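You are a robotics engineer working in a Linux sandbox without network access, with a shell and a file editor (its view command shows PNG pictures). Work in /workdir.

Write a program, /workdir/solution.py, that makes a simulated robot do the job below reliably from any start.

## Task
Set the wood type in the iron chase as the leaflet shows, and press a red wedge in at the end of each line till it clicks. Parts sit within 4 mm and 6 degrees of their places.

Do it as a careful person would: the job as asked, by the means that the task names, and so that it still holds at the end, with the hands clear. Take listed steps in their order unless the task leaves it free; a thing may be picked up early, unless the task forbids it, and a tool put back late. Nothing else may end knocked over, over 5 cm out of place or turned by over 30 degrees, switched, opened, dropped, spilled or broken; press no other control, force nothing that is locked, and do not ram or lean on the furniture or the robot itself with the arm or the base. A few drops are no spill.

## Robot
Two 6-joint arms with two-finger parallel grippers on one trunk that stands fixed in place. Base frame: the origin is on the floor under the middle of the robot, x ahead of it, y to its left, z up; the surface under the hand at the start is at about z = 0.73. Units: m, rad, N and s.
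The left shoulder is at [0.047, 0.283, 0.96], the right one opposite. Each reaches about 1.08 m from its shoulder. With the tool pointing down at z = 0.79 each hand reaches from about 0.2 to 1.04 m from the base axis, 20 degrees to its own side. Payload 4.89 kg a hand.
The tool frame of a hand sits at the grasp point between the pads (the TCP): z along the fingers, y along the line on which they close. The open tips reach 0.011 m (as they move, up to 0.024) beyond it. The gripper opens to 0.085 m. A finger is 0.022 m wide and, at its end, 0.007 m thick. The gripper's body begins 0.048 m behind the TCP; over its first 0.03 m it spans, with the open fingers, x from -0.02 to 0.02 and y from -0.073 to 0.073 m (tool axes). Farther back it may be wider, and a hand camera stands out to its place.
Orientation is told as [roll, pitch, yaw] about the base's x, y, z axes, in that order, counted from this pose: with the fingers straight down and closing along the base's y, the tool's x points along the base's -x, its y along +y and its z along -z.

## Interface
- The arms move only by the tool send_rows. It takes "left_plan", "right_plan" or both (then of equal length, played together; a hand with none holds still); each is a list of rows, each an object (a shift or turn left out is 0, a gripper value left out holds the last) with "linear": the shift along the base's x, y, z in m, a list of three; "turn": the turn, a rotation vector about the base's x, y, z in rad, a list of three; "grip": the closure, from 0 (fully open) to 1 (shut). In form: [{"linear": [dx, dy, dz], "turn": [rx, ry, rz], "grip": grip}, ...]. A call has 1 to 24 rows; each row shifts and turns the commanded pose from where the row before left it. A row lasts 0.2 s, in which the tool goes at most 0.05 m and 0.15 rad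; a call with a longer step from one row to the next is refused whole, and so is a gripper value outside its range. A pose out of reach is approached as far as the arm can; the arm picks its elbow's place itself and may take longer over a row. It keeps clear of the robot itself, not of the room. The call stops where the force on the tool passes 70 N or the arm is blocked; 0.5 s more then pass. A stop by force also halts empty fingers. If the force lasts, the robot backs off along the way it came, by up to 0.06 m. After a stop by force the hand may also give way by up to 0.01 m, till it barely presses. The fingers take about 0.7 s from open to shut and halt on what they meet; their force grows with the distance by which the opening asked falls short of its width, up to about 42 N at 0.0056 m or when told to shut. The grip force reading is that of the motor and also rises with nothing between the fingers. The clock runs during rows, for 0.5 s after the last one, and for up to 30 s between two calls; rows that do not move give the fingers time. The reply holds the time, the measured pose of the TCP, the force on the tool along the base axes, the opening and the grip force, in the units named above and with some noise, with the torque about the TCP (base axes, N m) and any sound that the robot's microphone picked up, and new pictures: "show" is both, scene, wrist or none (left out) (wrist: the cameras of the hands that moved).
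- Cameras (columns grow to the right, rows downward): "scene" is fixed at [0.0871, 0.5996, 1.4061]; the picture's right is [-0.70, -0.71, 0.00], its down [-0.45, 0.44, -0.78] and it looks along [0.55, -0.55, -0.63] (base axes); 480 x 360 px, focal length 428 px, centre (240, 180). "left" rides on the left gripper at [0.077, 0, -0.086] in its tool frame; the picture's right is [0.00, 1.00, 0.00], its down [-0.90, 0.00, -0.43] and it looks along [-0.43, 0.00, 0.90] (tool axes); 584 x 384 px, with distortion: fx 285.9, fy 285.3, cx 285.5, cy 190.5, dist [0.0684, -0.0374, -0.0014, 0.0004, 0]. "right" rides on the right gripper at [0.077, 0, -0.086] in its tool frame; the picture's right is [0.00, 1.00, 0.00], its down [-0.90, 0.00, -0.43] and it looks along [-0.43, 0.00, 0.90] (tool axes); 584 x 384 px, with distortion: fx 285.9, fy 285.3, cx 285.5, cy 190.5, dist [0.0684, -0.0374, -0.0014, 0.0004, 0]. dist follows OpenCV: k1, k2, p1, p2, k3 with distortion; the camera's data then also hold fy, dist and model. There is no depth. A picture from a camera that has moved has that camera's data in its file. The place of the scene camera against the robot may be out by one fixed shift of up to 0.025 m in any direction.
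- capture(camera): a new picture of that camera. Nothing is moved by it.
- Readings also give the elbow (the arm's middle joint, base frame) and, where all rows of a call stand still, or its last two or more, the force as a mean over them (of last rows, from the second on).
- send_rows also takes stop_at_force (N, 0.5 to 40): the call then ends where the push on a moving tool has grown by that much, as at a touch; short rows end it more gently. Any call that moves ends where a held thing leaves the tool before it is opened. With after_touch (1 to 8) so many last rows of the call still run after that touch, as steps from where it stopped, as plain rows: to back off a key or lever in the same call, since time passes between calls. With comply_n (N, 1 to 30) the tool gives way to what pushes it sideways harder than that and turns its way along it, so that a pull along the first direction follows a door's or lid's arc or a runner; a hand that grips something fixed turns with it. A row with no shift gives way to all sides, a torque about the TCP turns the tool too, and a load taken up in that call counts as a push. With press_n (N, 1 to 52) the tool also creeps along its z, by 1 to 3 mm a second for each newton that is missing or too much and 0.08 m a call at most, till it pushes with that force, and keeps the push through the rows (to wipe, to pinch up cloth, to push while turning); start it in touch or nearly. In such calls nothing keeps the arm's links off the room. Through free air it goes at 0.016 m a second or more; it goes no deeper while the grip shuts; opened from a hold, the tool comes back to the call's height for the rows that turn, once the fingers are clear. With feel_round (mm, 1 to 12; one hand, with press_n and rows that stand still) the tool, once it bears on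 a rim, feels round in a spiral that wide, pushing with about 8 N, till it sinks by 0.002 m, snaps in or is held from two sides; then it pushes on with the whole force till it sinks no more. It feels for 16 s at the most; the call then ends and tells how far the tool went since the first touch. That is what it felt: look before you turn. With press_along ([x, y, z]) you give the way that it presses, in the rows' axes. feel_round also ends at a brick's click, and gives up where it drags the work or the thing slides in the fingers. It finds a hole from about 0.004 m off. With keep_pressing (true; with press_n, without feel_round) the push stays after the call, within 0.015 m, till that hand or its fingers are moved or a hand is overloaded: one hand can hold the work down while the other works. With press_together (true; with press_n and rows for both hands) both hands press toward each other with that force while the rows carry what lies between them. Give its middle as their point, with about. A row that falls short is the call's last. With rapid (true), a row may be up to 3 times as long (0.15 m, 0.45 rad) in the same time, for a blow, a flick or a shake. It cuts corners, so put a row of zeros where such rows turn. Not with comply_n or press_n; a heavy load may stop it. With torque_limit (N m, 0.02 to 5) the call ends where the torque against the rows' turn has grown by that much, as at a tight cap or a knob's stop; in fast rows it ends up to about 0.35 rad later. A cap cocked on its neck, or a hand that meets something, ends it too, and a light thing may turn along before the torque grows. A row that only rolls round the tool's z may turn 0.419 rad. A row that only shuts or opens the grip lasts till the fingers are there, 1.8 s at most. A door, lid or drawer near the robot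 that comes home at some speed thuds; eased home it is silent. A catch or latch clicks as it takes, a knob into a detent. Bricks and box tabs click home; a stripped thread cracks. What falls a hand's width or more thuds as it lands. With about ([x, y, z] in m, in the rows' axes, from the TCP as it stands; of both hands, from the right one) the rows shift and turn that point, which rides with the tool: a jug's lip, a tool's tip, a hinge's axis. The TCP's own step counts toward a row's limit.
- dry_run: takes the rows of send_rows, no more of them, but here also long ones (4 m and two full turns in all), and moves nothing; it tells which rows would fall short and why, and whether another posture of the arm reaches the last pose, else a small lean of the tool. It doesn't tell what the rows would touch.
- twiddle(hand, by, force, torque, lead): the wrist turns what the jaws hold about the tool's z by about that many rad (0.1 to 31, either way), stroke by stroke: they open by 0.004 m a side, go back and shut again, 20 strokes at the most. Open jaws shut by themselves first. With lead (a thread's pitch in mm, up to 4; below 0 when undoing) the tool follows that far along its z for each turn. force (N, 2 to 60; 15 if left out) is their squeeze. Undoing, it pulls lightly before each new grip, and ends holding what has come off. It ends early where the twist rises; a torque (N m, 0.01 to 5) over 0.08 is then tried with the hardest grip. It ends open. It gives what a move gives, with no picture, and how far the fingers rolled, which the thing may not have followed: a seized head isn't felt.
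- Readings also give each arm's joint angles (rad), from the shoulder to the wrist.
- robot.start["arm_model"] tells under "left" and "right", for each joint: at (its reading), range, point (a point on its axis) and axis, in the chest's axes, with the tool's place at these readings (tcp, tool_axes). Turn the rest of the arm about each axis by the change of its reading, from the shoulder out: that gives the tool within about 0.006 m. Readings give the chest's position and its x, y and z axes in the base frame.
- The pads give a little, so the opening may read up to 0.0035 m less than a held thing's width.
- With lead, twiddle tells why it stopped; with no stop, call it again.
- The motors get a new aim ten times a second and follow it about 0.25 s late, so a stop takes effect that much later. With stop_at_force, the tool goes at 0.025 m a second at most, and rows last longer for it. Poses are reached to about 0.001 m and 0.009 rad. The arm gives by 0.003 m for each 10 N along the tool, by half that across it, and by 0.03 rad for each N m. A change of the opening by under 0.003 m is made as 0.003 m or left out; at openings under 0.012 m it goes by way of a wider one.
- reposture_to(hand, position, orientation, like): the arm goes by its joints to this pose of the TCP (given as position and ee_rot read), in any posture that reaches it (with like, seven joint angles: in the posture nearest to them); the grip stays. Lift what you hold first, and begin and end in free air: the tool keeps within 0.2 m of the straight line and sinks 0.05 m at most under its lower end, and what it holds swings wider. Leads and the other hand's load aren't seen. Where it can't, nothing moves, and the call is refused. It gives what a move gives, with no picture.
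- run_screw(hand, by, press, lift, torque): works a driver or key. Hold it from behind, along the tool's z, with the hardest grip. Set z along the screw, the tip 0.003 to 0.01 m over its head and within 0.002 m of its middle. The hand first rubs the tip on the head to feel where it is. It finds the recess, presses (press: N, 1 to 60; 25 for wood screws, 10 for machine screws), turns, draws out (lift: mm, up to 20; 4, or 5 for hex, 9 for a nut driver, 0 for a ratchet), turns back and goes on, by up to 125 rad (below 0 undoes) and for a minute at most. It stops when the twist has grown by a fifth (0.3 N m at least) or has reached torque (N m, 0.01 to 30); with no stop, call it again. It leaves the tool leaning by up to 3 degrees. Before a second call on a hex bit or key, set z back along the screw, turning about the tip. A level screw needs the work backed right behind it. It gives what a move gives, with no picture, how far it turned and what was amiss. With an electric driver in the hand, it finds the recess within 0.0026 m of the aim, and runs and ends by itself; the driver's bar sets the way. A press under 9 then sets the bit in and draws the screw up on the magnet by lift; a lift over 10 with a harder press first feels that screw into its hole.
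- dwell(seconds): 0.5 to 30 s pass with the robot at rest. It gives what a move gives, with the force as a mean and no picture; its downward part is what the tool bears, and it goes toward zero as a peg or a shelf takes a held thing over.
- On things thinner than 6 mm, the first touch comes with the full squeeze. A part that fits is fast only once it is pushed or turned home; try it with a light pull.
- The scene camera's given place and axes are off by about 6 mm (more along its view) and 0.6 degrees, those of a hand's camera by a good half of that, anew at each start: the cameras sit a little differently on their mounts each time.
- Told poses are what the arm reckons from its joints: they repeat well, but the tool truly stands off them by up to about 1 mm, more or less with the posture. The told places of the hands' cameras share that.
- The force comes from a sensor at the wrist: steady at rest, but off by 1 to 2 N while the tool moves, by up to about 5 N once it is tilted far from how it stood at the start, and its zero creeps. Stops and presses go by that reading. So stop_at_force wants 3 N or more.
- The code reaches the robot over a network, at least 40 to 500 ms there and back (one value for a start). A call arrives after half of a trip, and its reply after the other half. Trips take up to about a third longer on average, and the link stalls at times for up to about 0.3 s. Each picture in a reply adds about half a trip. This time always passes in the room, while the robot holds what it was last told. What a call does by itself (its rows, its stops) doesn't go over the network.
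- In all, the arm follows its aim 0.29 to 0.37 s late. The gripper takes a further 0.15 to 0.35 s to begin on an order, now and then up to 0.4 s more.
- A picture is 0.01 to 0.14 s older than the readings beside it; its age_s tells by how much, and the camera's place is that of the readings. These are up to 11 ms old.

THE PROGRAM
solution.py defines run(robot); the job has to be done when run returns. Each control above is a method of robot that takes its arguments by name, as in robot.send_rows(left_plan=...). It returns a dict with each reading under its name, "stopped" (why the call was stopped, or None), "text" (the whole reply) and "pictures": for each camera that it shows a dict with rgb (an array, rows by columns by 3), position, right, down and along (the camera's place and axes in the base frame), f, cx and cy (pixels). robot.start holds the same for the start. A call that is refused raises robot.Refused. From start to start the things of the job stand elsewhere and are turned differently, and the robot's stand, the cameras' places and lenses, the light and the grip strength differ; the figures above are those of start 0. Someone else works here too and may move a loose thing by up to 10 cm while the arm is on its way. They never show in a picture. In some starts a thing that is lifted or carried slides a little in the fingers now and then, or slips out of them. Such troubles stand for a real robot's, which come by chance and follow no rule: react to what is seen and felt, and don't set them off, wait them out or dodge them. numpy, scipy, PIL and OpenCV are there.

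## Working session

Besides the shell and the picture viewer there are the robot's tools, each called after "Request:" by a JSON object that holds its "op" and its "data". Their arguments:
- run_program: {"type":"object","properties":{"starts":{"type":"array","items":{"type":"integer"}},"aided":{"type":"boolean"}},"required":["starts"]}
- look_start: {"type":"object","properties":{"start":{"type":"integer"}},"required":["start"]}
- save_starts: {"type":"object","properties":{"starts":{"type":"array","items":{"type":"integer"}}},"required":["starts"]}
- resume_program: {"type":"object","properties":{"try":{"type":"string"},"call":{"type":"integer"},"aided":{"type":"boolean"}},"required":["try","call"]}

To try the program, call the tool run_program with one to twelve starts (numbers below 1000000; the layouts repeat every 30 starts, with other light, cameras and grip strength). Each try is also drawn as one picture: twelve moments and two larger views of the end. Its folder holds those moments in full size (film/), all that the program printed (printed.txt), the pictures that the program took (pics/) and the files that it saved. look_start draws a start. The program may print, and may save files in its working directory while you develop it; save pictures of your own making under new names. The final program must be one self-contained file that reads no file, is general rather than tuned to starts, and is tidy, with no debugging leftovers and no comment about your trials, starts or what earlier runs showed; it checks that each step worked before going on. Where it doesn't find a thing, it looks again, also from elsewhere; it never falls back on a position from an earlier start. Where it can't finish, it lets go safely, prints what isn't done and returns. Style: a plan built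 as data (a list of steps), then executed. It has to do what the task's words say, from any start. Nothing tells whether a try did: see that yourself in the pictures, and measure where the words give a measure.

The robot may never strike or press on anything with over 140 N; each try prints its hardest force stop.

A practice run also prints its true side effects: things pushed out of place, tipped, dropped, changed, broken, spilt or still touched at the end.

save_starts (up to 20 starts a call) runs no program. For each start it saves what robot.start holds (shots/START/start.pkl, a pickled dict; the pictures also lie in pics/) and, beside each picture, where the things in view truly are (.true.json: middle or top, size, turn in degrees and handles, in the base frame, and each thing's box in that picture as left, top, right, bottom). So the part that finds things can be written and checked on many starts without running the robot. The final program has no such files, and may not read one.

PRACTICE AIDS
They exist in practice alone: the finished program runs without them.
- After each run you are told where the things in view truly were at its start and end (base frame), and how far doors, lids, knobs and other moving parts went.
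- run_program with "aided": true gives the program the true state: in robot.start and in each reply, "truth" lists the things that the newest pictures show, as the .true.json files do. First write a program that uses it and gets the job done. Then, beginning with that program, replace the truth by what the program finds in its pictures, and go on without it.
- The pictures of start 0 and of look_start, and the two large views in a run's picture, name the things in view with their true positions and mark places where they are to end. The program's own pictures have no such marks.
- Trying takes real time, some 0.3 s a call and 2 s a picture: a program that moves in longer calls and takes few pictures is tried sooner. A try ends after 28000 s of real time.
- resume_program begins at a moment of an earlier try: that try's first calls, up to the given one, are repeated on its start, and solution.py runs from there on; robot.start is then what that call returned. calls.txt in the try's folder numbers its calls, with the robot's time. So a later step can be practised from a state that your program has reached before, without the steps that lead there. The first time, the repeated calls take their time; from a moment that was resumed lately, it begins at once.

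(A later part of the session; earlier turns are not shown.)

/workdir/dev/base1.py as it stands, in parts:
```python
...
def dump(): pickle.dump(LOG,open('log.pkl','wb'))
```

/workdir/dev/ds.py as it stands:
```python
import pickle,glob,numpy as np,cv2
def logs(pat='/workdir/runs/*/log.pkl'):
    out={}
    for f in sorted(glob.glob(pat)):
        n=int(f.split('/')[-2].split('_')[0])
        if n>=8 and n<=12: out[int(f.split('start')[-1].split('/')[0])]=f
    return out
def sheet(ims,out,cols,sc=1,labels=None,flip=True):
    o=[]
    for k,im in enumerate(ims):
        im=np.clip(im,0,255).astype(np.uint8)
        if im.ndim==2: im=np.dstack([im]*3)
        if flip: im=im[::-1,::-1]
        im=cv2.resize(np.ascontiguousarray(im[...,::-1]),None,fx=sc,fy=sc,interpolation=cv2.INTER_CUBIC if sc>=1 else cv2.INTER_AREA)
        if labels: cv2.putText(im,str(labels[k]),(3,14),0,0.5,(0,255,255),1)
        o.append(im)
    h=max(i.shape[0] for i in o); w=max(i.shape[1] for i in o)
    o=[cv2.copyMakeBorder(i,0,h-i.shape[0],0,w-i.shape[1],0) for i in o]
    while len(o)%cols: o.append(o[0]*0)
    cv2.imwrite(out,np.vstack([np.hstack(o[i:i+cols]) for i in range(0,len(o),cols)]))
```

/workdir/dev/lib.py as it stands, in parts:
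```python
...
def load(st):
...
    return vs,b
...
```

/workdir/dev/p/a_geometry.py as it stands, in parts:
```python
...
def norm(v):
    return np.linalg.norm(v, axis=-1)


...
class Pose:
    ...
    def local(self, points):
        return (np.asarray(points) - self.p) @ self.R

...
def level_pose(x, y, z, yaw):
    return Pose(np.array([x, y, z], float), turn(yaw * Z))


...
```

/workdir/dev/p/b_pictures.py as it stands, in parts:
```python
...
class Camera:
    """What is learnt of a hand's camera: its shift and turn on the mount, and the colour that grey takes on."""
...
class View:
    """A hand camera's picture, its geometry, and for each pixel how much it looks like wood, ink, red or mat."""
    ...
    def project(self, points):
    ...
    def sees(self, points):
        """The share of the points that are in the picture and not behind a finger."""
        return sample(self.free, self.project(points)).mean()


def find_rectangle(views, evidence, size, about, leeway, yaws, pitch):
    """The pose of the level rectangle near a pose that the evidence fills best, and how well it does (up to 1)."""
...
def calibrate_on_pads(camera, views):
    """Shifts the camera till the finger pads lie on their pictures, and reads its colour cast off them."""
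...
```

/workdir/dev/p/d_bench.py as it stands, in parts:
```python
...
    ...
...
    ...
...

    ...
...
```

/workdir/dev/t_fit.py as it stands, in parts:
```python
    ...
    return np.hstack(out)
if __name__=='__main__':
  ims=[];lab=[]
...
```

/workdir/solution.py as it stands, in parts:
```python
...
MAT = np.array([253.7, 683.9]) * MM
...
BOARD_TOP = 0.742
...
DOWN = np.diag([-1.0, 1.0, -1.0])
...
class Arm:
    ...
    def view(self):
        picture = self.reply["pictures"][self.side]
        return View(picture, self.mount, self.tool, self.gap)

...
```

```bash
        return weight, seen, self.plain, np.hypot(1.8 * stride * self.PITCH, 1.5 * self.pixel)

    def near(self, part, stride, margin):
        """The rays that pass near a part, with their weights, colours and background."""
        *images, blur = self.smoothed(stride)
        rays, weight, seen, plain = (image[::stride, ::stride] for image in (self.rays, *images))
        use = np.less(*part.cut(self.eye, rays, margin)) & (weight > 0.01)
        return self.eye, rays[use], weight[use] * (stride * self.PITCH / MM) ** 2, seen[use], plain[use], blur


def mismatch(shape, poses, pixels):
    """Weighted differences between the shape at each pose and the pictures, and the area that it covers."""
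    places, turns = np.array([pose.p for pose in poses]), np.array([pose.R for pose in poses])
    errors, area = [np.zeros((len(poses), 0))], 0
    for eye, rays, weight, seen, plain, blur in pixels:
        if len(rays):
            painted = shape.paint(places, turns, eye, rays, blur)
            cover = painted.sum(-1, keepdims=True)
            error = (painted - seen * (plain + cover * (1 - plain))) * np.sqrt(weight)[:, None]
            errors.append(error.reshape(len(poses), -1))
            area += cover[0, :, 0] @ weight
    return np.concatenate(errors, 1), area


def rate(part, patches, stride=2):
    pixels = [patch.near(part, stride, 2 * MM) for patch in patches]
    errors, part.area = mismatch(part.shape, [part.pose], pixels)
    cost = (errors ** 2).sum()
    part.gain = sum(((seen * plain) ** 2).sum(1) @ weight for _, _, weight, seen, plain, _ in pixels) - cost
    part.misfit = cost / part.area if part.area > 50 else np.inf
    return part


# How far a fit may shift a part along, and turn it about, three axes.
FREELY = np.array([20 * MM] * 3 + [0.5] * 3)
ON_THE_LEVEL = np.array([20 * MM, 20 * MM, 0, 0, 0, 0.5])


def fit_part(part, patches, spread, strides, axes=np.eye(3)):
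    """The part, moved to where it best matches the patches, and rated."""
    def moved(pose, change):
        return pose.moved(axes @ change[:3], axes @ change[3:])

    free = spread > 0
    sizes = np.array([0.2 * MM] * 3 + [0.012] * 3)
    pose, change, prior = part.pose, np.zeros(6), 2 / spread[free] ** 2
    for stride in strides:
        pixels = [patch.near(Part(part.shape, pose), stride, (1.5 + stride) * MM) for patch in patches]
        for _ in range(2):
            errors, _ = mismatch(part.shape, [pose] + [moved(pose, step) for step in np.diag(sizes)[free]], pixels)
            slope = (errors[1:] - errors[0]) / sizes[free, None]
            step = -np.linalg.solve(slope @ slope.T + np.diag(prior), slope @ errors[0] + prior * change[free])
            change[free] += 1.3 * step / max(1, np.abs(step / sizes[free]).max() / 12)
            pose = moved(part.pose, change)
    return rate(Part(part.shape, pose), patches, strides[-1])


def turns_with(ups, count):
    """Turns that bring each of these directions of a part upright, at so many headings."""
    raised = turn([turn_between(up, Z) for up in ups])
    return np.concatenate([turn(2 * np.pi * k / count * Z) @ raised for k in range(count)])


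def sphere(count):
    z, angle = 1 - 2 * (np.arange(count) + 0.5) / count, np.arange(count) * np.pi * (3 - np.sqrt(5))
    return np.c_[np.sqrt(1 - z * z) * np.cos(angle), np.sqrt(1 - z * z) * np.sin(angle), z]


UPRIGHT = turns_with([Z], 30)
ANY_WAY = turns_with(np.r_[np.eye(3), -np.eye(3), sphere(60)], 18)


def guesses(shapes, turns, patches, count):
    """The parts, among all these shapes and turns near the patches' centre, that explain most."""
    centre, stride = patches[0].centre, 3
    shifts = grid(*[np.arange(-12, 13, 3) * MM] * 3).reshape(-1, 3)
    spots = grid(*[np.arange(-36, 37, stride)] * 2).reshape(-1, 2)
    spots = spots[norm(spots) < 37] + Patch.SIZE
    gains = np.zeros((len(shapes), len(turns), len(shifts)), np.float32)
    for patch in patches:
        weight, seen, plain, blur = patch.smoothed(stride)
        favour = weight[..., None] * (((seen * plain) ** 2 - seen ** 2).sum(-1, keepdims=True) - 0.85 + 2 * seen)
        favour = sample(np.float32(favour), spots + (shifts @ patch.axes.T / Patch.PITCH)[:, None])
        rays = patch.rays[spots[:, 1], spots[:, 0]]
        for (gain, shape), first in itertools.product(zip(gains, shapes), range(0, len(turns), 100)):
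            some = turns[first:first + 100]
            painted = shape.paint(centre[None].repeat(len(some), 0), some, patch.eye, rays, blur)
            gain[first:first + 100] += painted.reshape(len(some), -1) @ favour.reshape(len(shifts), -1).T
    found = []
    for index in np.argsort(-gains.max(2), axis=None)[:40 * count]:
        kind, k = divmod(index, len(turns))
        twins = [turns[k], turns[k] @ HALF_TURN.R][:1 + shapes[kind].symmetric]
        if not any(other.shape is shapes[kind] and np.sum(other.pose.R * R) > 2.8 for other in found for R in twins):
            found.append(Part(shapes[kind], Pose(centre + shifts[gains[kind, k].argmax()], turns[k])))
            if len(found) == count:
                break
    return found


class Traces:
    """Where on a grid of points the pictures show wood or red that no known thing explains."""

    def __init__(self, views, points, boxes):
        self.points, flat = points, points.reshape(-1, 3)
        self.total, rows = np.zeros(len(flat)), []
        for view in views:
            uv, distance = view.project(flat), norm(flat - view.eye.p)
            weight = sample(view.free, uv) * np.minimum(1, 0.25 / distance) ** 2
            colour = np.minimum(sample(view.colours.sum(-1), uv), 1) * weight
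            index = np.flatnonzero(colour > 0.1 * weight)
            self.total += weight
            rows.append((index, weight[index], colour[index], np.tile(view.eye.p, (len(index), 1))))
        self.index, self.weight, self.colour, self.eyes = map(np.concatenate, zip(*rows))
        self.rays, self.unexplained = unit(flat[self.index] - self.eyes), np.ones(len(self.index), bool)
        self.open = np.ones(points.shape[:-1], bool)
        for box in boxes:
            self.explain(box)

    def explain(self, box):
        if any(box.shows):
            left = np.flatnonzero(self.unexplained)
            enter, leave = box.cut(self.eyes[left], self.rays[left], 2 * MM)
            self.unexplained[left[(enter < leave) & (leave > 0)]] = False

    def dismiss(self, point):
        self.open &= norm((self.points - point)[..., :2]) > 14 * MM

    def strongest(self):
        """The point with the clearest trace of a part, or None."""
        def smooth(values):
            return blurred(values.reshape(self.open.shape), 1.8)

        colour = smooth(np.bincount(self.index, self.colour * self.unexplained, self.total.size))
        hidden = smooth(np.bincount(self.index, self.weight * ~self.unexplained, self.total.size))
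        heat = self.open * colour / (np.maximum(smooth(self.total) - hidden, 0.7 * smooth(self.total)) + 0.15)
        return self.points[np.unravel_index(heat.argmax(), heat.shape)] if heat.max() > 0.45 else None

E
cat > p/d_bench.py <<'E'

# ---------------------------------------------------------------------------------------------------- the bench

GOOD_FIT, FAIR_FIT = 0.2, 0.36


class Bench:
    """Where the board, the chase and the parts are believed to be."""

    def __init__(self):
        self.board = self.chase = None
        self.loose, self.seated, self.strays = [], {}, []

    def find_board(self, views, about, leeway, sweep, pitch):
        board, score = find_rectangle(views, lambda view: 1.5 * view.mat - 0.5, MAT, about, leeway,
                                      np.linspace(-sweep, sweep, 31), pitch)
        if score > 0.2:
            self.board = board
        return score > 0.2

    def find_chase(self, views):
        def iron(view):
            return 1 - 2 * np.minimum(view.mat + view.colours[..., 0] + view.colours[..., 2], 1)

        middle = self.board.moved(CHASE[2] / 2 * Z)
        chase, _ = find_rectangle(views, iron, CHASE, middle, 0.15, np.linspace(-0.4, 0.4, 41), 2 * MM)
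        self.move_chase(chase.at_height(self.board.p[2]))

    def move_chase(self, chase):
        for part in self.seated.values():
            part.pose = chase @ self.chase.inverse() @ part.pose
        self.chase = chase

    def chase_edges(self, view):
        """The chase's outline and its pockets' rims, in its own frame, as far as no part hides them."""
        found = []
        for edges in (chase_outline(self.chase.local(view.eye.p)), POCKET_RIMS):
            rays = self.chase(edges[0]) - view.eye.p
            hidden = [np.less(*part.cut(view.eye.p, rays, 3 * MM)) for part in self.parts]
            found.append(edges[:, ~np.any(hidden + [np.zeros(len(rays), bool)], 0)])
        return found

    def calibrate(self, views):
        """Adjusts both cameras' mounts, the board and the chase together; tells whether the pictures agree."""
        cameras = list({id(view.camera): view.camera for view in views}.values())
        pads, irons = zip(*[([view.tool(edges) for edges in pad_edges(view.gap)], self.chase_edges(view))
                            for view in views])

        def model(x):
            board, chase = level_pose(x[1], x[2], x[0], x[3]), level_pose(x[4], x[5], x[0], x[6])
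            mounts, edges = dict(zip(map(id, cameras), x[7:].reshape(-1, 6))), []
            for view, (long, ends), (outline, rims) in zip(views, pads, irons):
                view.remount(mounts[id(view.camera)])
                edges += [Edges(view, long, BLUE, True, on_hand=True), Edges(view, ends, BLUE, False, on_hand=True),
                          Edges(view, board(MAT_EDGES), GREEN, True), Edges(view, chase(outline), -GREEN, True),
                          Edges(view, chase(rims), GREY, False)]
            return edges

        start = np.r_[self.board.p[2], self.board.p[:2], self.board.yaw, self.chase.p[:2], self.chase.yaw,
                      np.ravel([camera.mount for camera in cameras])]
        x, share = fit_edges(model, start, np.r_[3 * MM, [0.05] * 6, [0.01] * (len(start) - 7)], (8, 5, 3, 2, 2))
        self.board = level_pose(x[1], x[2], x[0], x[3])
        self.move_chase(level_pose(x[4], x[5], x[0], x[6]))
        for camera, mount in zip(cameras, x[7:].reshape(-1, 6)):
            camera.mount = mount
        for view in views:
            view.develop()
        return share > 0.7

    def track_chase(self, view):
        """Corrects the chase's pose from one close picture; tells whether it was still about there."""
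        def model(x):
            chase = level_pose(x[0], x[1], self.chase.p[2], x[2])
            return [Edges(view, chase(outline), -GREEN, True), Edges(view, chase(rims), GREY, False)]

        outline, rims = self.chase_edges(view)
        x, share = fit_edges(model, np.r_[self.chase.p[:2], self.chase.yaw], np.array([2 * MM, 2 * MM, 0.01]),
                             (6, 4, 3, 2))
        if share > 0.5:
            self.move_chase(level_pose(x[0], x[1], self.chase.p[2], x[2]))
        return share > 0.5

    @property
    def parts(self):
        return self.loose + list(self.seated.values())

    def fixtures(self):
        """The board and its frame, the table, what stands behind and beside the board, and the chase."""
        (x, y), (cx, cy, cz) = MAT / 2, CHASE * (0.5, 0.5, 1)
        ox, oy, table = x + FRAME, y + FRAME, -BOARD_HEIGHT
        boxes = [box_in(self.board, (-ox, -oy, table), (ox, oy, 0)),
                 box_in(self.board, (-1, -1, table - 0.1), (1, 1, table)),
                 box_in(self.board, (ox + ROOM_BEHIND, -1, table), (1, 1, 0.04), (1, 1, 1)),
                 box_in(self.board @ Pose(np.array([ox + ROOM_BEHIND, 0, table]), turn(0.26 * Y)),
                        (0, -1, 0), (0.5, 1, 0.32), (1, 1, 1)),
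                 box_in(self.chase, (-cx, -cy, 0), (cx, cy, cz - POCKET_DEPTH), (0, 1, 0))]
        for side in (1, -1):
            boxes += [box_in(self.board, (-ox, side * y, table), (ox, side * oy, 0), (1, 1, 0)),
                      box_in(self.board, (side * x, -y, table), (side * ox, y, 0), (1, 1, 0)),
                      box_in(self.board, (-0.2, side * (oy + ROOM_BESIDE), table), (1, side, 0.13), (1, 1, 1))]
        walls = [cx, *[(1 - line) * POCKET_PITCH + side * POCKET_WIDTH / 2 for line in range(3) for side in (1, -1)], -cx]
        boxes += [box_in(self.chase, (a, -cy, 0), (b, cy, cz), (b == -cx, 1, 0)) for a, b in zip(walls[::2], walls[1::2])]
        return boxes + [box_in(self.chase, (a, side * length / 2, 0), (b, side * cy, cz), (0, 1, 0))
                        for a, b, length in zip(walls[1::2], walls[2::2], POCKET_LENGTHS) for side in (1, -1)]

    def boxes(self, but=None):
        return self.fixtures() + [part for part in self.parts if part is not but]

    def patches(self, views, centre, part=None, count=4):
        """The best few pictures' patches round a point, or round a part."""
        probes = centre + 12 * MM * np.r_[np.eye(3), -np.eye(3)]
        views = sorted((view for view in views if view.sees(probes) > 0.3), key=lambda view: norm(view.eye.p - centre))
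        boxes = self.boxes(but=part)
        patches = [Patch(view, centre, boxes, part) for view in views[:count + 2]]
        return sorted((patch for patch in patches if patch.worth > 0.02), key=lambda patch: -patch.worth)[:count]

    def levelled(self, part):
        """The part with a face flat on the table, the board or the chase, if it is nearly so; else None."""
        spin = turn_between(part.pose.R @ part.up, Z)
        flat = Part(part.shape, part.pose.moved(0, spin))
        over = [box.top for box in self.fixtures() if box.distance(flat.pose.at_height(box.top).p) < 2 * MM]
        drop = min((top - flat.foot for top in over), key=abs)
        return Part(part.shape, flat.pose.moved(drop * Z)) if norm(spin) < 0.6 and abs(drop) < 6 * MM else None

    def refine(self, part, patches):
        """The best fit near a guess; one that rests flat is preferred unless it is clearly worse."""
        free = fit_part(part, patches, FREELY, (3, 2, 2))
        flat = self.levelled(free)
        flat = flat and fit_part(flat, patches, ON_THE_LEVEL, (2, 2))
        if flat and flat.gain > free.gain - 0.03 * free.area:
            return flat
        free.gain -= 0.03 * free.area
        return free

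    def identify(self, views, point, turns, shapes):
        """The part that best explains the pictures round a point, or None if none does."""
        patches = self.patches(views, point)
        if not patches:
            return None
        found = guesses(shapes, turns, patches[:3], 5 if turns is UPRIGHT else 16)
        found = sorted((fit_part(part, patches, FREELY, (3,)) for part in found), key=lambda part: -part.gain)
        patches = self.patches(views, found[0].pose.p, found[0], 5)
        best = max((self.refine(part, patches) for part in found[:len(found) // 2]), key=lambda part: part.gain)
        return best if best.gain > 0.2 * best.area and best.misfit < 2 * FAIR_FIT else None

    def replace(self, old, new):
        self.loose = [part for part in self.loose if part is not old] + [new] * (new is not None)

    def traces(self, views, near=None, radius=np.inf):
        """Unexplained traces of parts on and round the board, or only near a point."""
        x, y = MAT / 2 + FRAME
        steps = [np.arange(-x - 0.15, x + ROOM_BEHIND, 3 * MM), np.arange(-y - ROOM_BESIDE, y + ROOM_BESIDE, 3 * MM)]
        if near is not None:
            steps = [step[np.abs(step - middle) < radius] for step, middle in zip(steps, self.board.local(near))]
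        traces = Traces(views, self.board(grid(*steps, np.array([-1, 11, 23]) * MM)), self.boxes())
        for point in self.strays:
            traces.dismiss(point)
        return traces

    def take_stock(self, views):
        """Strikes off the loose parts that the pictures no longer show, and adds those that they newly do."""
        for part in list(self.loose):
            rated = rate(Part(part.shape, part.pose), self.patches(views, part.pose.p, part))
            if rated.area > 300 and rated.misfit > max(FAIR_FIT, 1.5 * part.misfit):
                self.replace(part, None)
        traces, known = self.traces(views), list(self.loose)
        for _ in range(40):
            point = traces.strongest()
            if point is None:
                break
            part = self.identify(views, point, UPRIGHT, list(SHAPES.values()))
            traces.dismiss(point)
            if part:
                self.loose.append(part)
                traces.explain(part)
            else:
                self.strays.append(point)
        for part in [part for part in self.loose if part not in known]:
            self.replace(part, self.refine(part, self.patches(views, part.pose.p, part)))

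E
cat > lib.py <<'E'
import sys,pickle,time,glob,os
os.environ.setdefault('OMP_NUM_THREADS','1'); os.environ.setdefault('OPENBLAS_NUM_THREADS','1')
sys.path.insert(0,'/workdir/dev')
from ds import *
for f in sorted(glob.glob('/workdir/dev/p/*.py')): exec(compile(open(f).read(),f,'exec'))
np.set_printoptions(precision=2,suppress=True,linewidth=220)
cv2.setNumThreads(1)
def raw(st):
    D=pickle.load(open(logs()[st],'rb')); cams={'left':Camera(),'right':Camera()}; vs=[]
    for e in D['log']:
        v=View(e['pic'],cams[e['side']],Pose(e['p'],e['R']),e['gap']); v.side=e['side']; v.tag=e['tag']; v.truth=e['truth'] or []; vs.append(v)
    return vs,cams
def load(st):
    vs,cams=raw(st); x,w=pickle.load(open(f'/workdir/dev/cal/{st}.pkl','rb'))
    for s in cams: cams[s].mount,cams[s].white=w[s]
    for v in vs: v.develop()
    b=Bench(); b.board,b.chase=level_pose(*x[0]),level_pose(*x[1])
    return vs,b
def nm(t): return WEDGE if 'wedge' in t['name'] else t['name'][7].upper()
E
mkdir -p cal; cat > t_cal.py <<'E'
from lib import *
OLD=pickle.load(open('cal.pkl','rb'))
for st in logs():
    vs,cams=raw(st); b=Bench(); t0=time.time()
    for v in vs[:2]: calibrate_on_pads(v.camera,[v])
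    w0=[v.camera.white for v in vs[:2]]; m0=np.array([v.camera.mount[:3] for v in vs[:2]])
    ok=b.find_board(vs[:2],level_pose(0.7,0,BOARD_TOP,0),0.45,0.6,0.005); b0=b.board
    sv=[v for v in vs if v.tag in('survey','overview')]
    for s in cams: calibrate_on_pads(cams[s],[v for v in sv if v.side==s])
    ok2=b.find_board(sv,b.board,0.08,0.15,0.002); b1=b.board
    b.find_chase(sv); c0=b.chase; t1=time.time()
    ok3=b.calibrate(sv)
    o=OLD[st]; d=lambda a,c:np.r_[(a.p-c.p)[:2]*1000,np.degrees(a.yaw-c.yaw)].round(1)
    print(st,ok,ok2,ok3,d(b0,b.board),d(b1,b.board),d(c0,b.chase),'vs old',(b.chase.p-(o[15],o[16],o[18]))*1000,'w',np.abs(np.array(w0)-[c.white for c in cams.values()]).max().round(3),np.abs(m0-[c.mount[:3] for c in cams.values()]).max().round(4),'%.1f %.1f'%(t1-t0,time.time()-t1))
    pickle.dump(([(*p.p,p.yaw) for p in (b.board,b.chase)],{s:(c.mount,c.white) for s,c in cams.items()}),open(f'cal/{st}.pkl','wb'))
E
python3 t_cal.py
```

```text
0 True True True [ 0.5  0.4 -0. ] [-1.5  0.4 -0. ] [6.7 0.1 0. ] vs old [ 0.1  -0.01 -0.05] w 0.027 0.001 1.0 0.8
7 True True True [ 0.5 -4.5  0. ] [-1.5 -0.5  0. ] [ 6.8 -0.6  0. ] vs old [ 0.09 -0.   -0.01] w 0.041 0.0013 0.9 0.8
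1 True True True [ 0.6  0.2 -0. ] [-1.4 -1.8 -0. ] [ 4.9 -1.9 -0. ] vs old [ 0.17 -0.   -0.27] w 0.034 0.0008 0.8 0.7
10 True True True [ 0.9 -4.3  0. ] [-1.1 -0.3  0. ] [ 5.1 -0.3  0.1] vs old [ 0.16  0.06 -0.56] w 0.05 0.0005 0.7 0.6
12 True True True [5.4 0.1 0.1] [-0.6  0.1  0.1] [7.6 0.4 0.1] vs old [ 0.08 -0.01  0.21] w 0.029 0.0036 0.7 0.7
13 True True True [ 0.3  0.4 -0. ] [-1.7  0.4 -0. ] [ 6.5 -1.7  0. ] vs old [0.07 0.01 0.23] w 0.011 0.0012 1.0 0.8
16 True True True [ 0.6 -0.1 -0. ] [ 0.6  1.9 -0. ] [ 6.9 -0.1  0. ] vs old [0.06 0.09 0.17] w 0.03 0.0072 0.9 0.8
17 True True True [-4.3  0.2  0. ] [-2.3  0.2  0. ] [ 4.   0.2 -0. ] vs old [ 0.11 -0.02 -0.13] w 0.013 0.0017 0.9 0.8
24 True True True [ 0.7  0.2 -0. ] [ 0.7  2.2 -0. ] [ 7.1 -0.1  0. ] vs old [ 0.1  -0.02 -0.31] w 0.03 0.0004 0.8 0.7
28 True True True [ 0.9 -0.1 -0.1] [ 0.9 -0.1 -0.1] [ 7.1 -0.2 -0.1] vs old [ 0.09 -0.02  0.12] w 0.025 0.0008 0.7 0.7
3 True True True [ 1.  -4.4  0. ] [-1.  -0.4  0. ] [ 5.3 -2.3  0.1] vs old [ 0.12  0.   -0.43] w 0.019 0.0017 0.8 0.7
5 True True True [0.6 0.1 0. ] [0.6 0.1 0. ] [ 8.9  0.4 -0. ] vs old [0.1  0.   0.03] w 0.04 0.0007 0.8 0.8
8 True True True [-4.1  0.1  0. ] [-2.1  0.1  0. ] [ 6.2 -0.1  0. ] vs old [ 0.13  0.02 -0.33] w 0.031 0.0014 0.8 0.8Traceback (most recent call last):
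  File "/workdir/dev/t_cal.py", line 10, in <module>
    ok2=b.find_board(sv,b.board,0.08,0.15,0.002); b1=b.board
  File "/workdir/dev/p/d_bench.py", line 15, in find_board
    board, score = find_rectangle(views, lambda view: 1.5 * view.mat - 0.5, MAT, about, leeway,
                   ~~~~~~~~~~~~~~^^^^^^^^^^^^^^^^^^^^^^^^^^^^^^^^^^^^^^^^^^^^^^^^^^^^^^^^^^^^^^
                                  np.linspace(-sweep, sweep, 31), pitch)
                                  ^^^^^^^^^^^^^^^^^^^^^^^^^^^^^^^^^^^^^^
  File "/workdir/dev/p/b_pictures.py", line 89, in find_rectangle
    points = about(grid(steps, steps, [0.0])[:, :, 0])
TypeError: 'NoneType' object is not callable
```

```bash
cd /workdir/dev; sed -i 's|middle = self.board.moved(CHASE\[2\] / 2 \* Z)|middle = self.board.moved(CHASE[2] * Z)|' p/d_bench.py
cat > t_board.py <<'E'
from lib import *
for st in range(30):
    S=pickle.load(open(f'/workdir/shots/{st}/start.pkl','rb')); vs=[]
    for s in ('left','right'):
        T=Pose(np.array(S[s+'_position']),Rotation.from_euler('xyz',S[s+'_ee_rot']).as_matrix()@DOWN)
        v=View(S['pictures'][s],Camera(),T,S[s+'_finger_gap']); calibrate_on_pads(v.camera,[v]); vs.append(v)
    b,sc=find_rectangle(vs,lambda view: 1.5 * view.mat - 0.5,MAT,level_pose(0.7,0,BOARD_TOP,0),0.45,np.linspace(-.6,.6,31),0.005)
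    print(st,round(sc,2),(b.p[:2]-(0.734,0.125))/0.05,round(b.yaw,2),end=' | ')
E
python3 t_board.py; echo; sed -i 's/b0=b.board$/b.board=b.board or level_pose(*OLD[st][[12,13,18,14]]); b0=b.board/' t_cal.py; python3 t_cal.py | cut -c1-120
```

```text
0 0.48 [0.02 0.  ] 0.0 | 1 0.43 [0.02 0.  ] 0.0 | 2 0.37 [ 1.02 -1.  ] 0.0 | 3 0.48 [-0.98 -0.1 ] 0.0 | 4 0.48 [-0.98  2.  ] 0.0 | 5 0.47 [-0.98  1.  ] 0.0 | 6 0.48 [-1.98 -1.  ] 0.0 | 7 0.28 [2.02 1.9 ] 0.0 | 8 0.28 [1.92 0.  ] 0.0 | 9 0.17 [2.02 1.9 ] 0.0 | 10 0.46 [ 0.02 -0.1 ] 0.0 | 11 0.49 [-0.08  0.  ] 0.0 | 12 0.44 [-0.88  2.  ] 0.0 | 13 0.49 [-0.98  1.  ] 0.0 | 14 0.44 [-0.98  2.  ] 0.0 | 15 0.32 [2.02 0.9 ] 0.0 | 16 0.29 [ 1.02 -1.  ] 0.0 | 17 0.47 [-1.08  1.  ] 0.0 | 18 0.47 [-1.08 -2.1 ] 0.0 | 19 0.41 [-1.08  0.1 ] 0.0 | 20 0.33 [1.02 2.  ] 0.0 | 21 0.42 [0.02 1.9 ] 0.0 | 22 0.38 [-0.08  1.  ] 0.0 | 23 0.43 [-1.98 -2.  ] 0.0 | 24 0.45 [ 0.02 -1.  ] 0.0 | 25 0.36 [ 0.92 -1.  ] 0.0 | 26 0.35 [ 0.02 -0.1 ] 0.0 | 27 0.02 [-8.58  1.7 ] 0.0 | 28 0.5 [-1.98 -2.  ] 0.0 | 29 0.46 [-0.08  0.  ] 0.0 | 
0 True True True [ 0.5  0.4 -0. ] [-1.5  0.4 -0. ] [-1.3  0.1  0. ] vs old [ 0.1  -0.01 -0.05] w 0.027 0.001 0.9 0.8
7 True True True [ 0.5 -4.5  0. ] [-1.5 -0.5  0. ] [-1.2 -0.6  0. ] vs old [ 0.09 -0.   -0.01] w 0.041 0.0013 0.8 0.7
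1 True True True [ 0.6  0.2 -0. ] [-1.4 -1.8 -0. ] [-1.1 -1.9 -0. ] vs old [ 0.17 -0.   -0.27] w 0.034 0.0008 0.9 0.8
10 True True True [ 0.9 -4.3  0. ] [-1.1 -0.3  0. ] [-0.9 -0.3  0.1] vs old [ 0.16  0.06 -0.56] w 0.05 0.0005 1.0 0.8
12 True True True [5.4 0.1 0.1] [-0.6  0.1  0.1] [-0.4  0.4  0.1] vs old [ 0.08 -0.01  0.21] w 0.029 0.0036 1.0 0.9
13 True True True [ 0.3  0.4 -0. ] [-1.7  0.4 -0. ] [-1.5  0.3  0. ] vs old [0.07 0.01 0.23] w 0.011 0.0012 0.8 0.6
16 True True True [ 0.6 -0.1 -0. ] [ 0.6  1.9 -0. ] [-1.1 -0.1  0. ] vs old [0.06 0.1  0.17] w 0.03 0.0072 0.7 0.7
17 True True True [-4.3  0.2  0. ] [-2.3  0.2  0. ] [-2.  -1.8 -0. ] vs old [ 0.11 -0.02 -0.13] w 0.013 0.0017 1.0 0.8
24 True True True [ 0.7  0.2 -0. ] [ 0.7  2.2 -0. ] [-0.9 -0.1  0. ] vs old [ 0.1  -0.02 -0.31] w 0.03 0.0004 1.0 0.8
28 True True True [ 0.9 -0.1 -0.1] [ 0.9 -0.1 -0.1] [-0.9 -0.2 -0.1] vs old [ 0.09 -0.02  0.12] w 0.025 0.0008 0.9 0.8
3 True True True [ 1.  -4.4  0. ] [-1.  -0.4  0. ] [-0.7 -2.3  0.1] vs old [ 0.12  0.   -0.43] w 0.019 0.0017 0.6 0.6
5 True True True [0.6 0.1 0. ] [0.6 0.1 0. ] [-1.1  0.4 -0. ] vs old [0.1  0.   0.03] w 0.04 0.0007 0.8 0.8
8 True True True [-4.1  0.1  0. ] [-2.1  0.1  0. ] [-1.8 -0.1  0. ] vs old [ 0.13  0.02 -0.33] w 0.031 0.0014 0.8 0.8
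9 False True True [-0.1 -0.   0. ] [-0.1 -0.   0. ] [-1.8 -1.8  0. ] vs old [ 0.12 -0.01 -0.18] w 0.09 0.0099 0.9 0.7
```

```bash
cd /workdir/dev; cat > t_stock.py <<'E'
from lib import *
def desc(p): return f"{p.name[:1]}{np.degrees(p.tilt):.0f}:{p.misfit:.2f}/{p.gain/p.area:.2f}"
def match(p,T):
    t=min(T,key=lambda t:norm(p.pose.p-t['centre'])); d=(p.pose.p-t['centre'])*1000
    if norm(d)>15: return None,''
    s=''
    if nm(t)!=p.name: s+=f' NAME({nm(t)})'
    if abs(np.degrees(p.tilt)-t['tilt'])>3: s+=f' TILT({t["tilt"]})'
    if norm(d)>1.6: s+=f' d{d}'
    if t['tilt']<60:
        e=np.degrees((p.pose.yaw-np.radians(t['yaw'])+np.pi/2)%(np.pi*(2-p.shape.symmetric))-np.pi/2)
        if abs(e)>3: s+=f' YAW{e:.0f}'
    return t,s
if __name__=='__main__':
  for st in map(int,sys.argv[1:]):
    vs,b=load(st); sv=[v for v in vs if v.tag in('survey','overview')]; t0=time.time()
    T=list({tuple(t['centre']):t for v in sv for t in v.truth if 'block' in t['name'] or 'wedge' in t['name']}.values())
    b.take_stock(sv); t1=time.time()
    print(st,len(b.loose),'%.0fs'%(t1-t0),'strays',[b.board.local(p) for p in b.strays],' '.join(desc(p)+match(p,T)[1] for p in b.loose))
    for p in [p for p in b.loose if not p.upright or p.misfit>GOOD_FIT]:
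        cl=[v for v in vs if v.tag=='close' and norm(v.project(p.pose.p)-v.centre)<60]
        if not cl: continue
        b.replace(p,None); t0=time.time()
        q=b.identify(sv+cl,p.pose.p,ANY_WAY,list(SHAPES.values())); b.replace(None,q)
        print('    ',desc(p),'->',q and desc(q)+match(q,T)[1],'%.0fs'%(time.time()-t0))
    pickle.dump(([(p.name,p.pose.p,p.pose.R,p.misfit) for p in b.loose]),open(f'cal/{st}_parts.pkl','wb'))
E
python3 t_stock.py 0 7 1 10 12 13 16 > ../tmp/o1.txt 2>&1 & python3 t_stock.py 17 24 28 3 5 8 9 > ../tmp/o2.txt 2>&1; wait; cat ../tmp/o1.txt ../tmp/o2.txt
```

```text
0 18 20s strays [array([ 0.14, -0.02, -0.  ]), array([ 0.14, -0.04, -0.  ]), array([ 0.13, -0.01,  0.01])] O0:0.04/0.77 D0:0.05/0.75 w0:0.02/0.86 E0:0.08/0.68 C0:0.06/0.73 A0:0.23/0.57 N24:0.04/0.58 K0:0.03/0.71 R0:0.04/0.65 S0:0.09/0.64 B0:0.10/0.63 O0:0.03/0.40 w0:0.01/0.95 S0:0.04/0.69 C0:0.06/0.72 w0:0.02/0.86 S29:0.05/0.39 I0:0.09/0.51
     N24:0.04/0.58 -> N23:0.03/0.57 11s
     S29:0.05/0.39 -> S30:0.05/0.39 11s
7 19 20s strays [] O0:0.06/0.76 K0:0.09/0.71 D0:0.06/0.75 C0:0.07/0.72 A0:0.06/0.77 C0:0.12/0.64 w0:0.02/0.88 O0:0.05/0.53 E0:0.05/0.77 R0:0.06/0.56 O0:0.08/0.35 S0:0.11/0.48 B0:0.06/0.71 I42:0.32/0.44 TILT(90) d[ 3.78 -0.29  6.9 ] N26:0.04/0.61 S0:0.06/0.66 w0:0.02/0.84 w0:0.01/0.95 S0:0.06/0.34
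     I42:0.32/0.44 -> I90:0.06/0.78 13s
     N26:0.04/0.61 -> N25:0.04/0.59 12s
1 19 27s strays [] D0:0.07/0.75 K0:0.07/0.73 O0:0.04/0.58 C0:0.09/0.61 E0:0.10/0.69 O0:0.06/0.72 O0:0.05/0.58 A21:0.03/0.78 S0:0.12/0.61 B0:0.05/0.61 w0:0.05/0.97 R0:0.12/0.37 S0:0.05/0.71 w0:0.04/0.81 R31:0.26/0.39 NAME(N) d[-0.29  2.17  1.4 ] YAW191 S0:0.11/0.65 I0:0.09/0.68 w0:0.03/0.89 TILT(180) C0:0.07/0.41
     A21:0.03/0.78 -> A21:0.02/0.75 14s
     R31:0.26/0.39 -> N32:0.04/0.51 14s
10 19 24s strays [] O0:0.03/0.77 D0:0.05/0.74 K0:0.06/0.70 O0:0.10/0.67 d[ 0.79 -0.97 -1.19] C0:0.04/0.57 O0:0.04/0.58 S0:0.08/0.54 R0:0.04/0.62 d[ 0.98 -0.8  -1.19] E0:0.06/0.74 I42:0.24/0.55 NAME(S) d[-0.25  2.36  2.4 ] YAW11 B0:0.03/0.75 I34:0.52/0.57 NAME(S) TILT(90) d[ 2.43 -0.18  5.05] w0:0.03/0.82 w0:0.05/0.95 TILT(90) w0:0.02/0.87 A0:0.06/0.49 C0:0.14/0.37 I0:0.03/0.73 N0:0.03/0.36
     I42:0.24/0.55 -> S45:0.04/0.50 13s
     I34:0.52/0.57 -> S90:0.06/0.76 14s
12 18 24s strays [array([-0.14,  0.25, -0.  ])] O0:0.07/0.72 w34:0.01/0.90 K0:0.05/0.73 O0:0.11/0.62 C0:0.08/0.56 D0:0.07/0.66 S0:0.11/0.57 N0:0.12/0.63 w0:0.02/0.84 R0:0.09/0.50 w0:0.03/0.84 O0:0.15/0.54 S0:0.06/0.46 B0:0.07/0.65 E0:0.18/0.52 S37:0.05/0.51 I0:0.07/0.67 C0:0.04/0.37
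     S37:0.05/0.51 -> S36:0.03/0.50 14s
13 18 21s strays [array([ 0.14, -0.05, -0.  ])] D0:0.07/0.74 O0:0.04/0.78 K0:0.03/0.77 E0:0.06/0.74 w0:0.03/0.85 R0:0.09/0.58 S0:0.12/0.48 C0:0.07/0.68 O0:0.06/0.68 w0:0.03/0.97 O0:0.04/0.39 I19:0.50/0.62 NAME(N) TILT(90) d[-1.33  3.75  3.84] B0:0.06/0.61 A0:0.08/0.58 w0:0.02/0.87 S0:0.04/0.73 S8:0.13/0.56 TILT(0) I0:0.52/0.28 TILT(90) d[2.09 0.82 4.78]
     I19:0.50/0.62 -> N90:0.06/0.72 14s
     I0:0.52/0.28 -> I90:0.09/0.74 14s
16 19 22s strays [] O0:0.05/0.71 D0:0.05/0.71 O0:0.05/0.72 B0:0.10/0.67 K0:0.08/0.68 O0:0.07/0.52 w0:0.02/0.86 R0:0.10/0.48 C0:0.08/0.64 E0:0.08/0.66 N0:0.05/0.73 w0:0.02/0.86 A0:0.15/0.62 E90:0.10/0.80 NAME(C) d[ 2.7  -1.73 -1.31] S0:0.06/0.67 w13:0.01/0.91 S8:0.08/0.31 TILT(0) d[-0.16  1.42  1.32] I36:0.41/0.52 TILT(90) d[2.11 0.9  8.22] S0:0.04/0.43
     E90:0.10/0.80 -> C90:0.06/0.76 13s
     I36:0.41/0.52 -> I90:0.13/0.69 14s
17 19 25s strays [] K0:0.05/0.74 D0:0.05/0.74 N0:0.05/0.60 w0:0.03/0.85 w0:0.02/0.84 C0:0.06/0.74 O0:0.05/0.76 S0:0.10/0.52 E0:0.04/0.76 O0:0.03/0.37 B0:0.03/0.73 S0:0.07/0.67 w0:0.02/0.87 C0:0.12/0.43 A0:0.13/0.53 S0:0.06/0.46 R0:0.05/0.62 I22:0.03/0.64 O0:0.03/0.24
     I22:0.03/0.64 -> I22:0.04/0.56 11s
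24 17 24s strays [array([ 0.14, -0.01, -0.  ]), array([0.13, 0.01, 0.01]), array([ 0.13, -0.02,  0.01])] C0:0.10/0.69 O0:0.07/0.72 O0:0.10/0.62 O0:0.11/0.66 D0:0.08/0.69 N0:0.05/0.48 w0:0.04/0.79 S0:0.07/0.69 w15:0.02/0.93 TILT(90) R0:0.20/0.52 B0:0.14/0.44 E0:0.14/0.62 S0:0.06/0.56 C0:0.05/0.46 A0:0.10/0.61 w0:0.02/0.89 I0:0.14/0.51
28 19 21s strays [] w0:0.02/0.86 D0:0.07/0.69 E0:0.06/0.73 w0:0.03/0.95 TILT(90) O0:0.12/0.59 C0:0.12/0.45 K0:0.11/0.64 w0:0.03/0.84 S0:0.06/0.66 O0:0.11/0.59 C0:0.10/0.42 S0:0.07/0.33 S0:0.17/0.51 B0:0.11/0.57 A28:0.09/0.39 N0:0.06/0.46 O0:0.09/0.22 R0:0.08/0.24 I0:0.07/0.20
     A28:0.09/0.39 -> A28:0.08/0.40 18s
3 18 27s strays [array([0.13, 0.23, 0.02]), array([-0.05, -0.35,  0.01]), array([ 0.14,  0.23, -0.  ]), array([ 0.11,  0.24, -0.  ]), array([0.12, 0.22, 0.02]), array([0.14, 0.25, 0.01])] O0:0.06/0.72 D0:0.06/0.70 K0:0.08/0.69 O0:0.13/0.44 O0:0.09/0.53 C0:0.15/0.43 A0:0.17/0.59 C0:0.07/0.44 w0:0.02/0.86 B0:0.12/0.62 w0:0.01/0.90 R0:0.14/0.23 d[ 0.76 -1.04 -0.99] E0:0.16/0.58 I38:0.14/0.50 NAME(N) TILT(35) d[-8.62  2.06  2.83] YAW-6 I0:0.11/0.49 w0:0.02/0.91 S0:0.10/0.26 S0:0.07/0.27
     I38:0.14/0.50 -> N37:0.11/0.33 14s
5 19 23s strays [] O0:0.07/0.73 C0:0.07/0.54 K0:0.07/0.74 S0:0.10/0.47 D0:0.06/0.74 w0:0.02/0.87 R0:0.07/0.55 O0:0.07/0.55 S0:0.11/0.65 B0:0.08/0.68 E0:0.07/0.69 w0:0.03/0.84 w0:0.03/0.84 O0:0.04/0.36 C0:0.12/0.69 A0:0.05/0.48 S0:0.19/0.30 N27:0.12/0.28 I0:0.06/0.62
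     N27:0.12/0.28 -> N28:0.08/0.36 13s
8 18 24s strays [array([ 0.13, -0.29,  0.01]), array([ 0.15, -0.28, -0.  ])] A0:0.11/0.67 D0:0.05/0.72 O0:0.03/0.77 K0:0.05/0.75 E0:0.09/0.69 R0:0.07/0.54 C0:0.06/0.60 O0:0.04/0.61 C0:0.06/0.74 S0:0.08/0.50 B0:0.07/0.61 w0:0.04/0.81 S0:0.08/0.64 w0:0.02/0.86 S0:0.08/0.43 O0:0.03/0.34 w0:0.02/0.89 I0:0.07/0.69
9 19 25s strays [] O0:0.06/0.72 K0:0.05/0.73 D0:0.09/0.68 O0:0.08/0.54 d[ 1.42 -0.58 -0.7 ] O0:0.04/0.54 E0:0.06/0.73 S0:0.06/0.55 w0:0.03/0.83 S0:0.11/0.62 w0:0.02/0.95 A0:0.09/0.69 d[ 1.53  0.07 -0.7 ] B0:0.05/0.68 w0:0.02/0.85 S0:0.08/0.39 C0:0.08/0.30 C0:0.05/0.73 R0:0.08/0.25 d[ 1.48 -0.32 -0.7 ] N0:0.06/0.43 I0:0.07/0.58
```

```bash
cd /workdir/dev; cat > t_v.py <<'E'
from lib import *
ims=[];lab=[]
for st in logs():
    vs,b=load(st)
    T=list({tuple(t['centre']):t for v in vs for t in v.truth if 'wedge' in t['name']}.values())
    print(st,[(t['tilt'],t['foot_top_z']) for t in T])
    for t in T:
        if (st,t['tilt']>3) not in ((1,True),(10,True),(0,False),(16,True)): continue
        ctr=np.array(t['centre'])
        cl=sorted([v for v in vs if v.sees(ctr[None])>0.5],key=lambda v:np.linalg.norm(v.eye.p-ctr))[:3]
        if len(ims)>=24: continue
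        for v in cl:
            u,w=np.round(v.project(ctr)).astype(int)
            cr=lambda im:cv2.getRectSubPix(np.float32(im),(80,80),(float(u),float(w)))
            ims.append(cr(v.rgb)); lab.append(f'{st} {t["tilt"]}')
            ims.append(cr(v.colours[...,2]*255)); lab.append('')
sheet(ims,'/workdir/tmp/a.png',6,2.6,lab)
E
python3 t_v.py
```

```text
0 [(0, [0.73, 0.75])]
7 [(0, [0.73, 0.75])]
1 [(0, [0.742, 0.762]), (180, [0.73, 0.75])]
10 [(90, [0.73, 0.748])]
12 [(0, [0.742, 0.762])]
13 [(0, [0.742, 0.762])]
16 [(0, [0.742, 0.762])]
17 [(0, [0.742, 0.762])]
24 [(0, [0.742, 0.762]), (0, [0.742, 0.762]), (90, [0.73, 0.748])]
28 [(90, [0.73, 0.748])]
3 [(0, [0.73, 0.75])]
5 [(0, [0.742, 0.762]), (0, [0.742, 0.762])]
8 [(0, [0.742, 0.762]), (0, [0.742, 0.762])]
9 [(0, [0.742, 0.762])]
```

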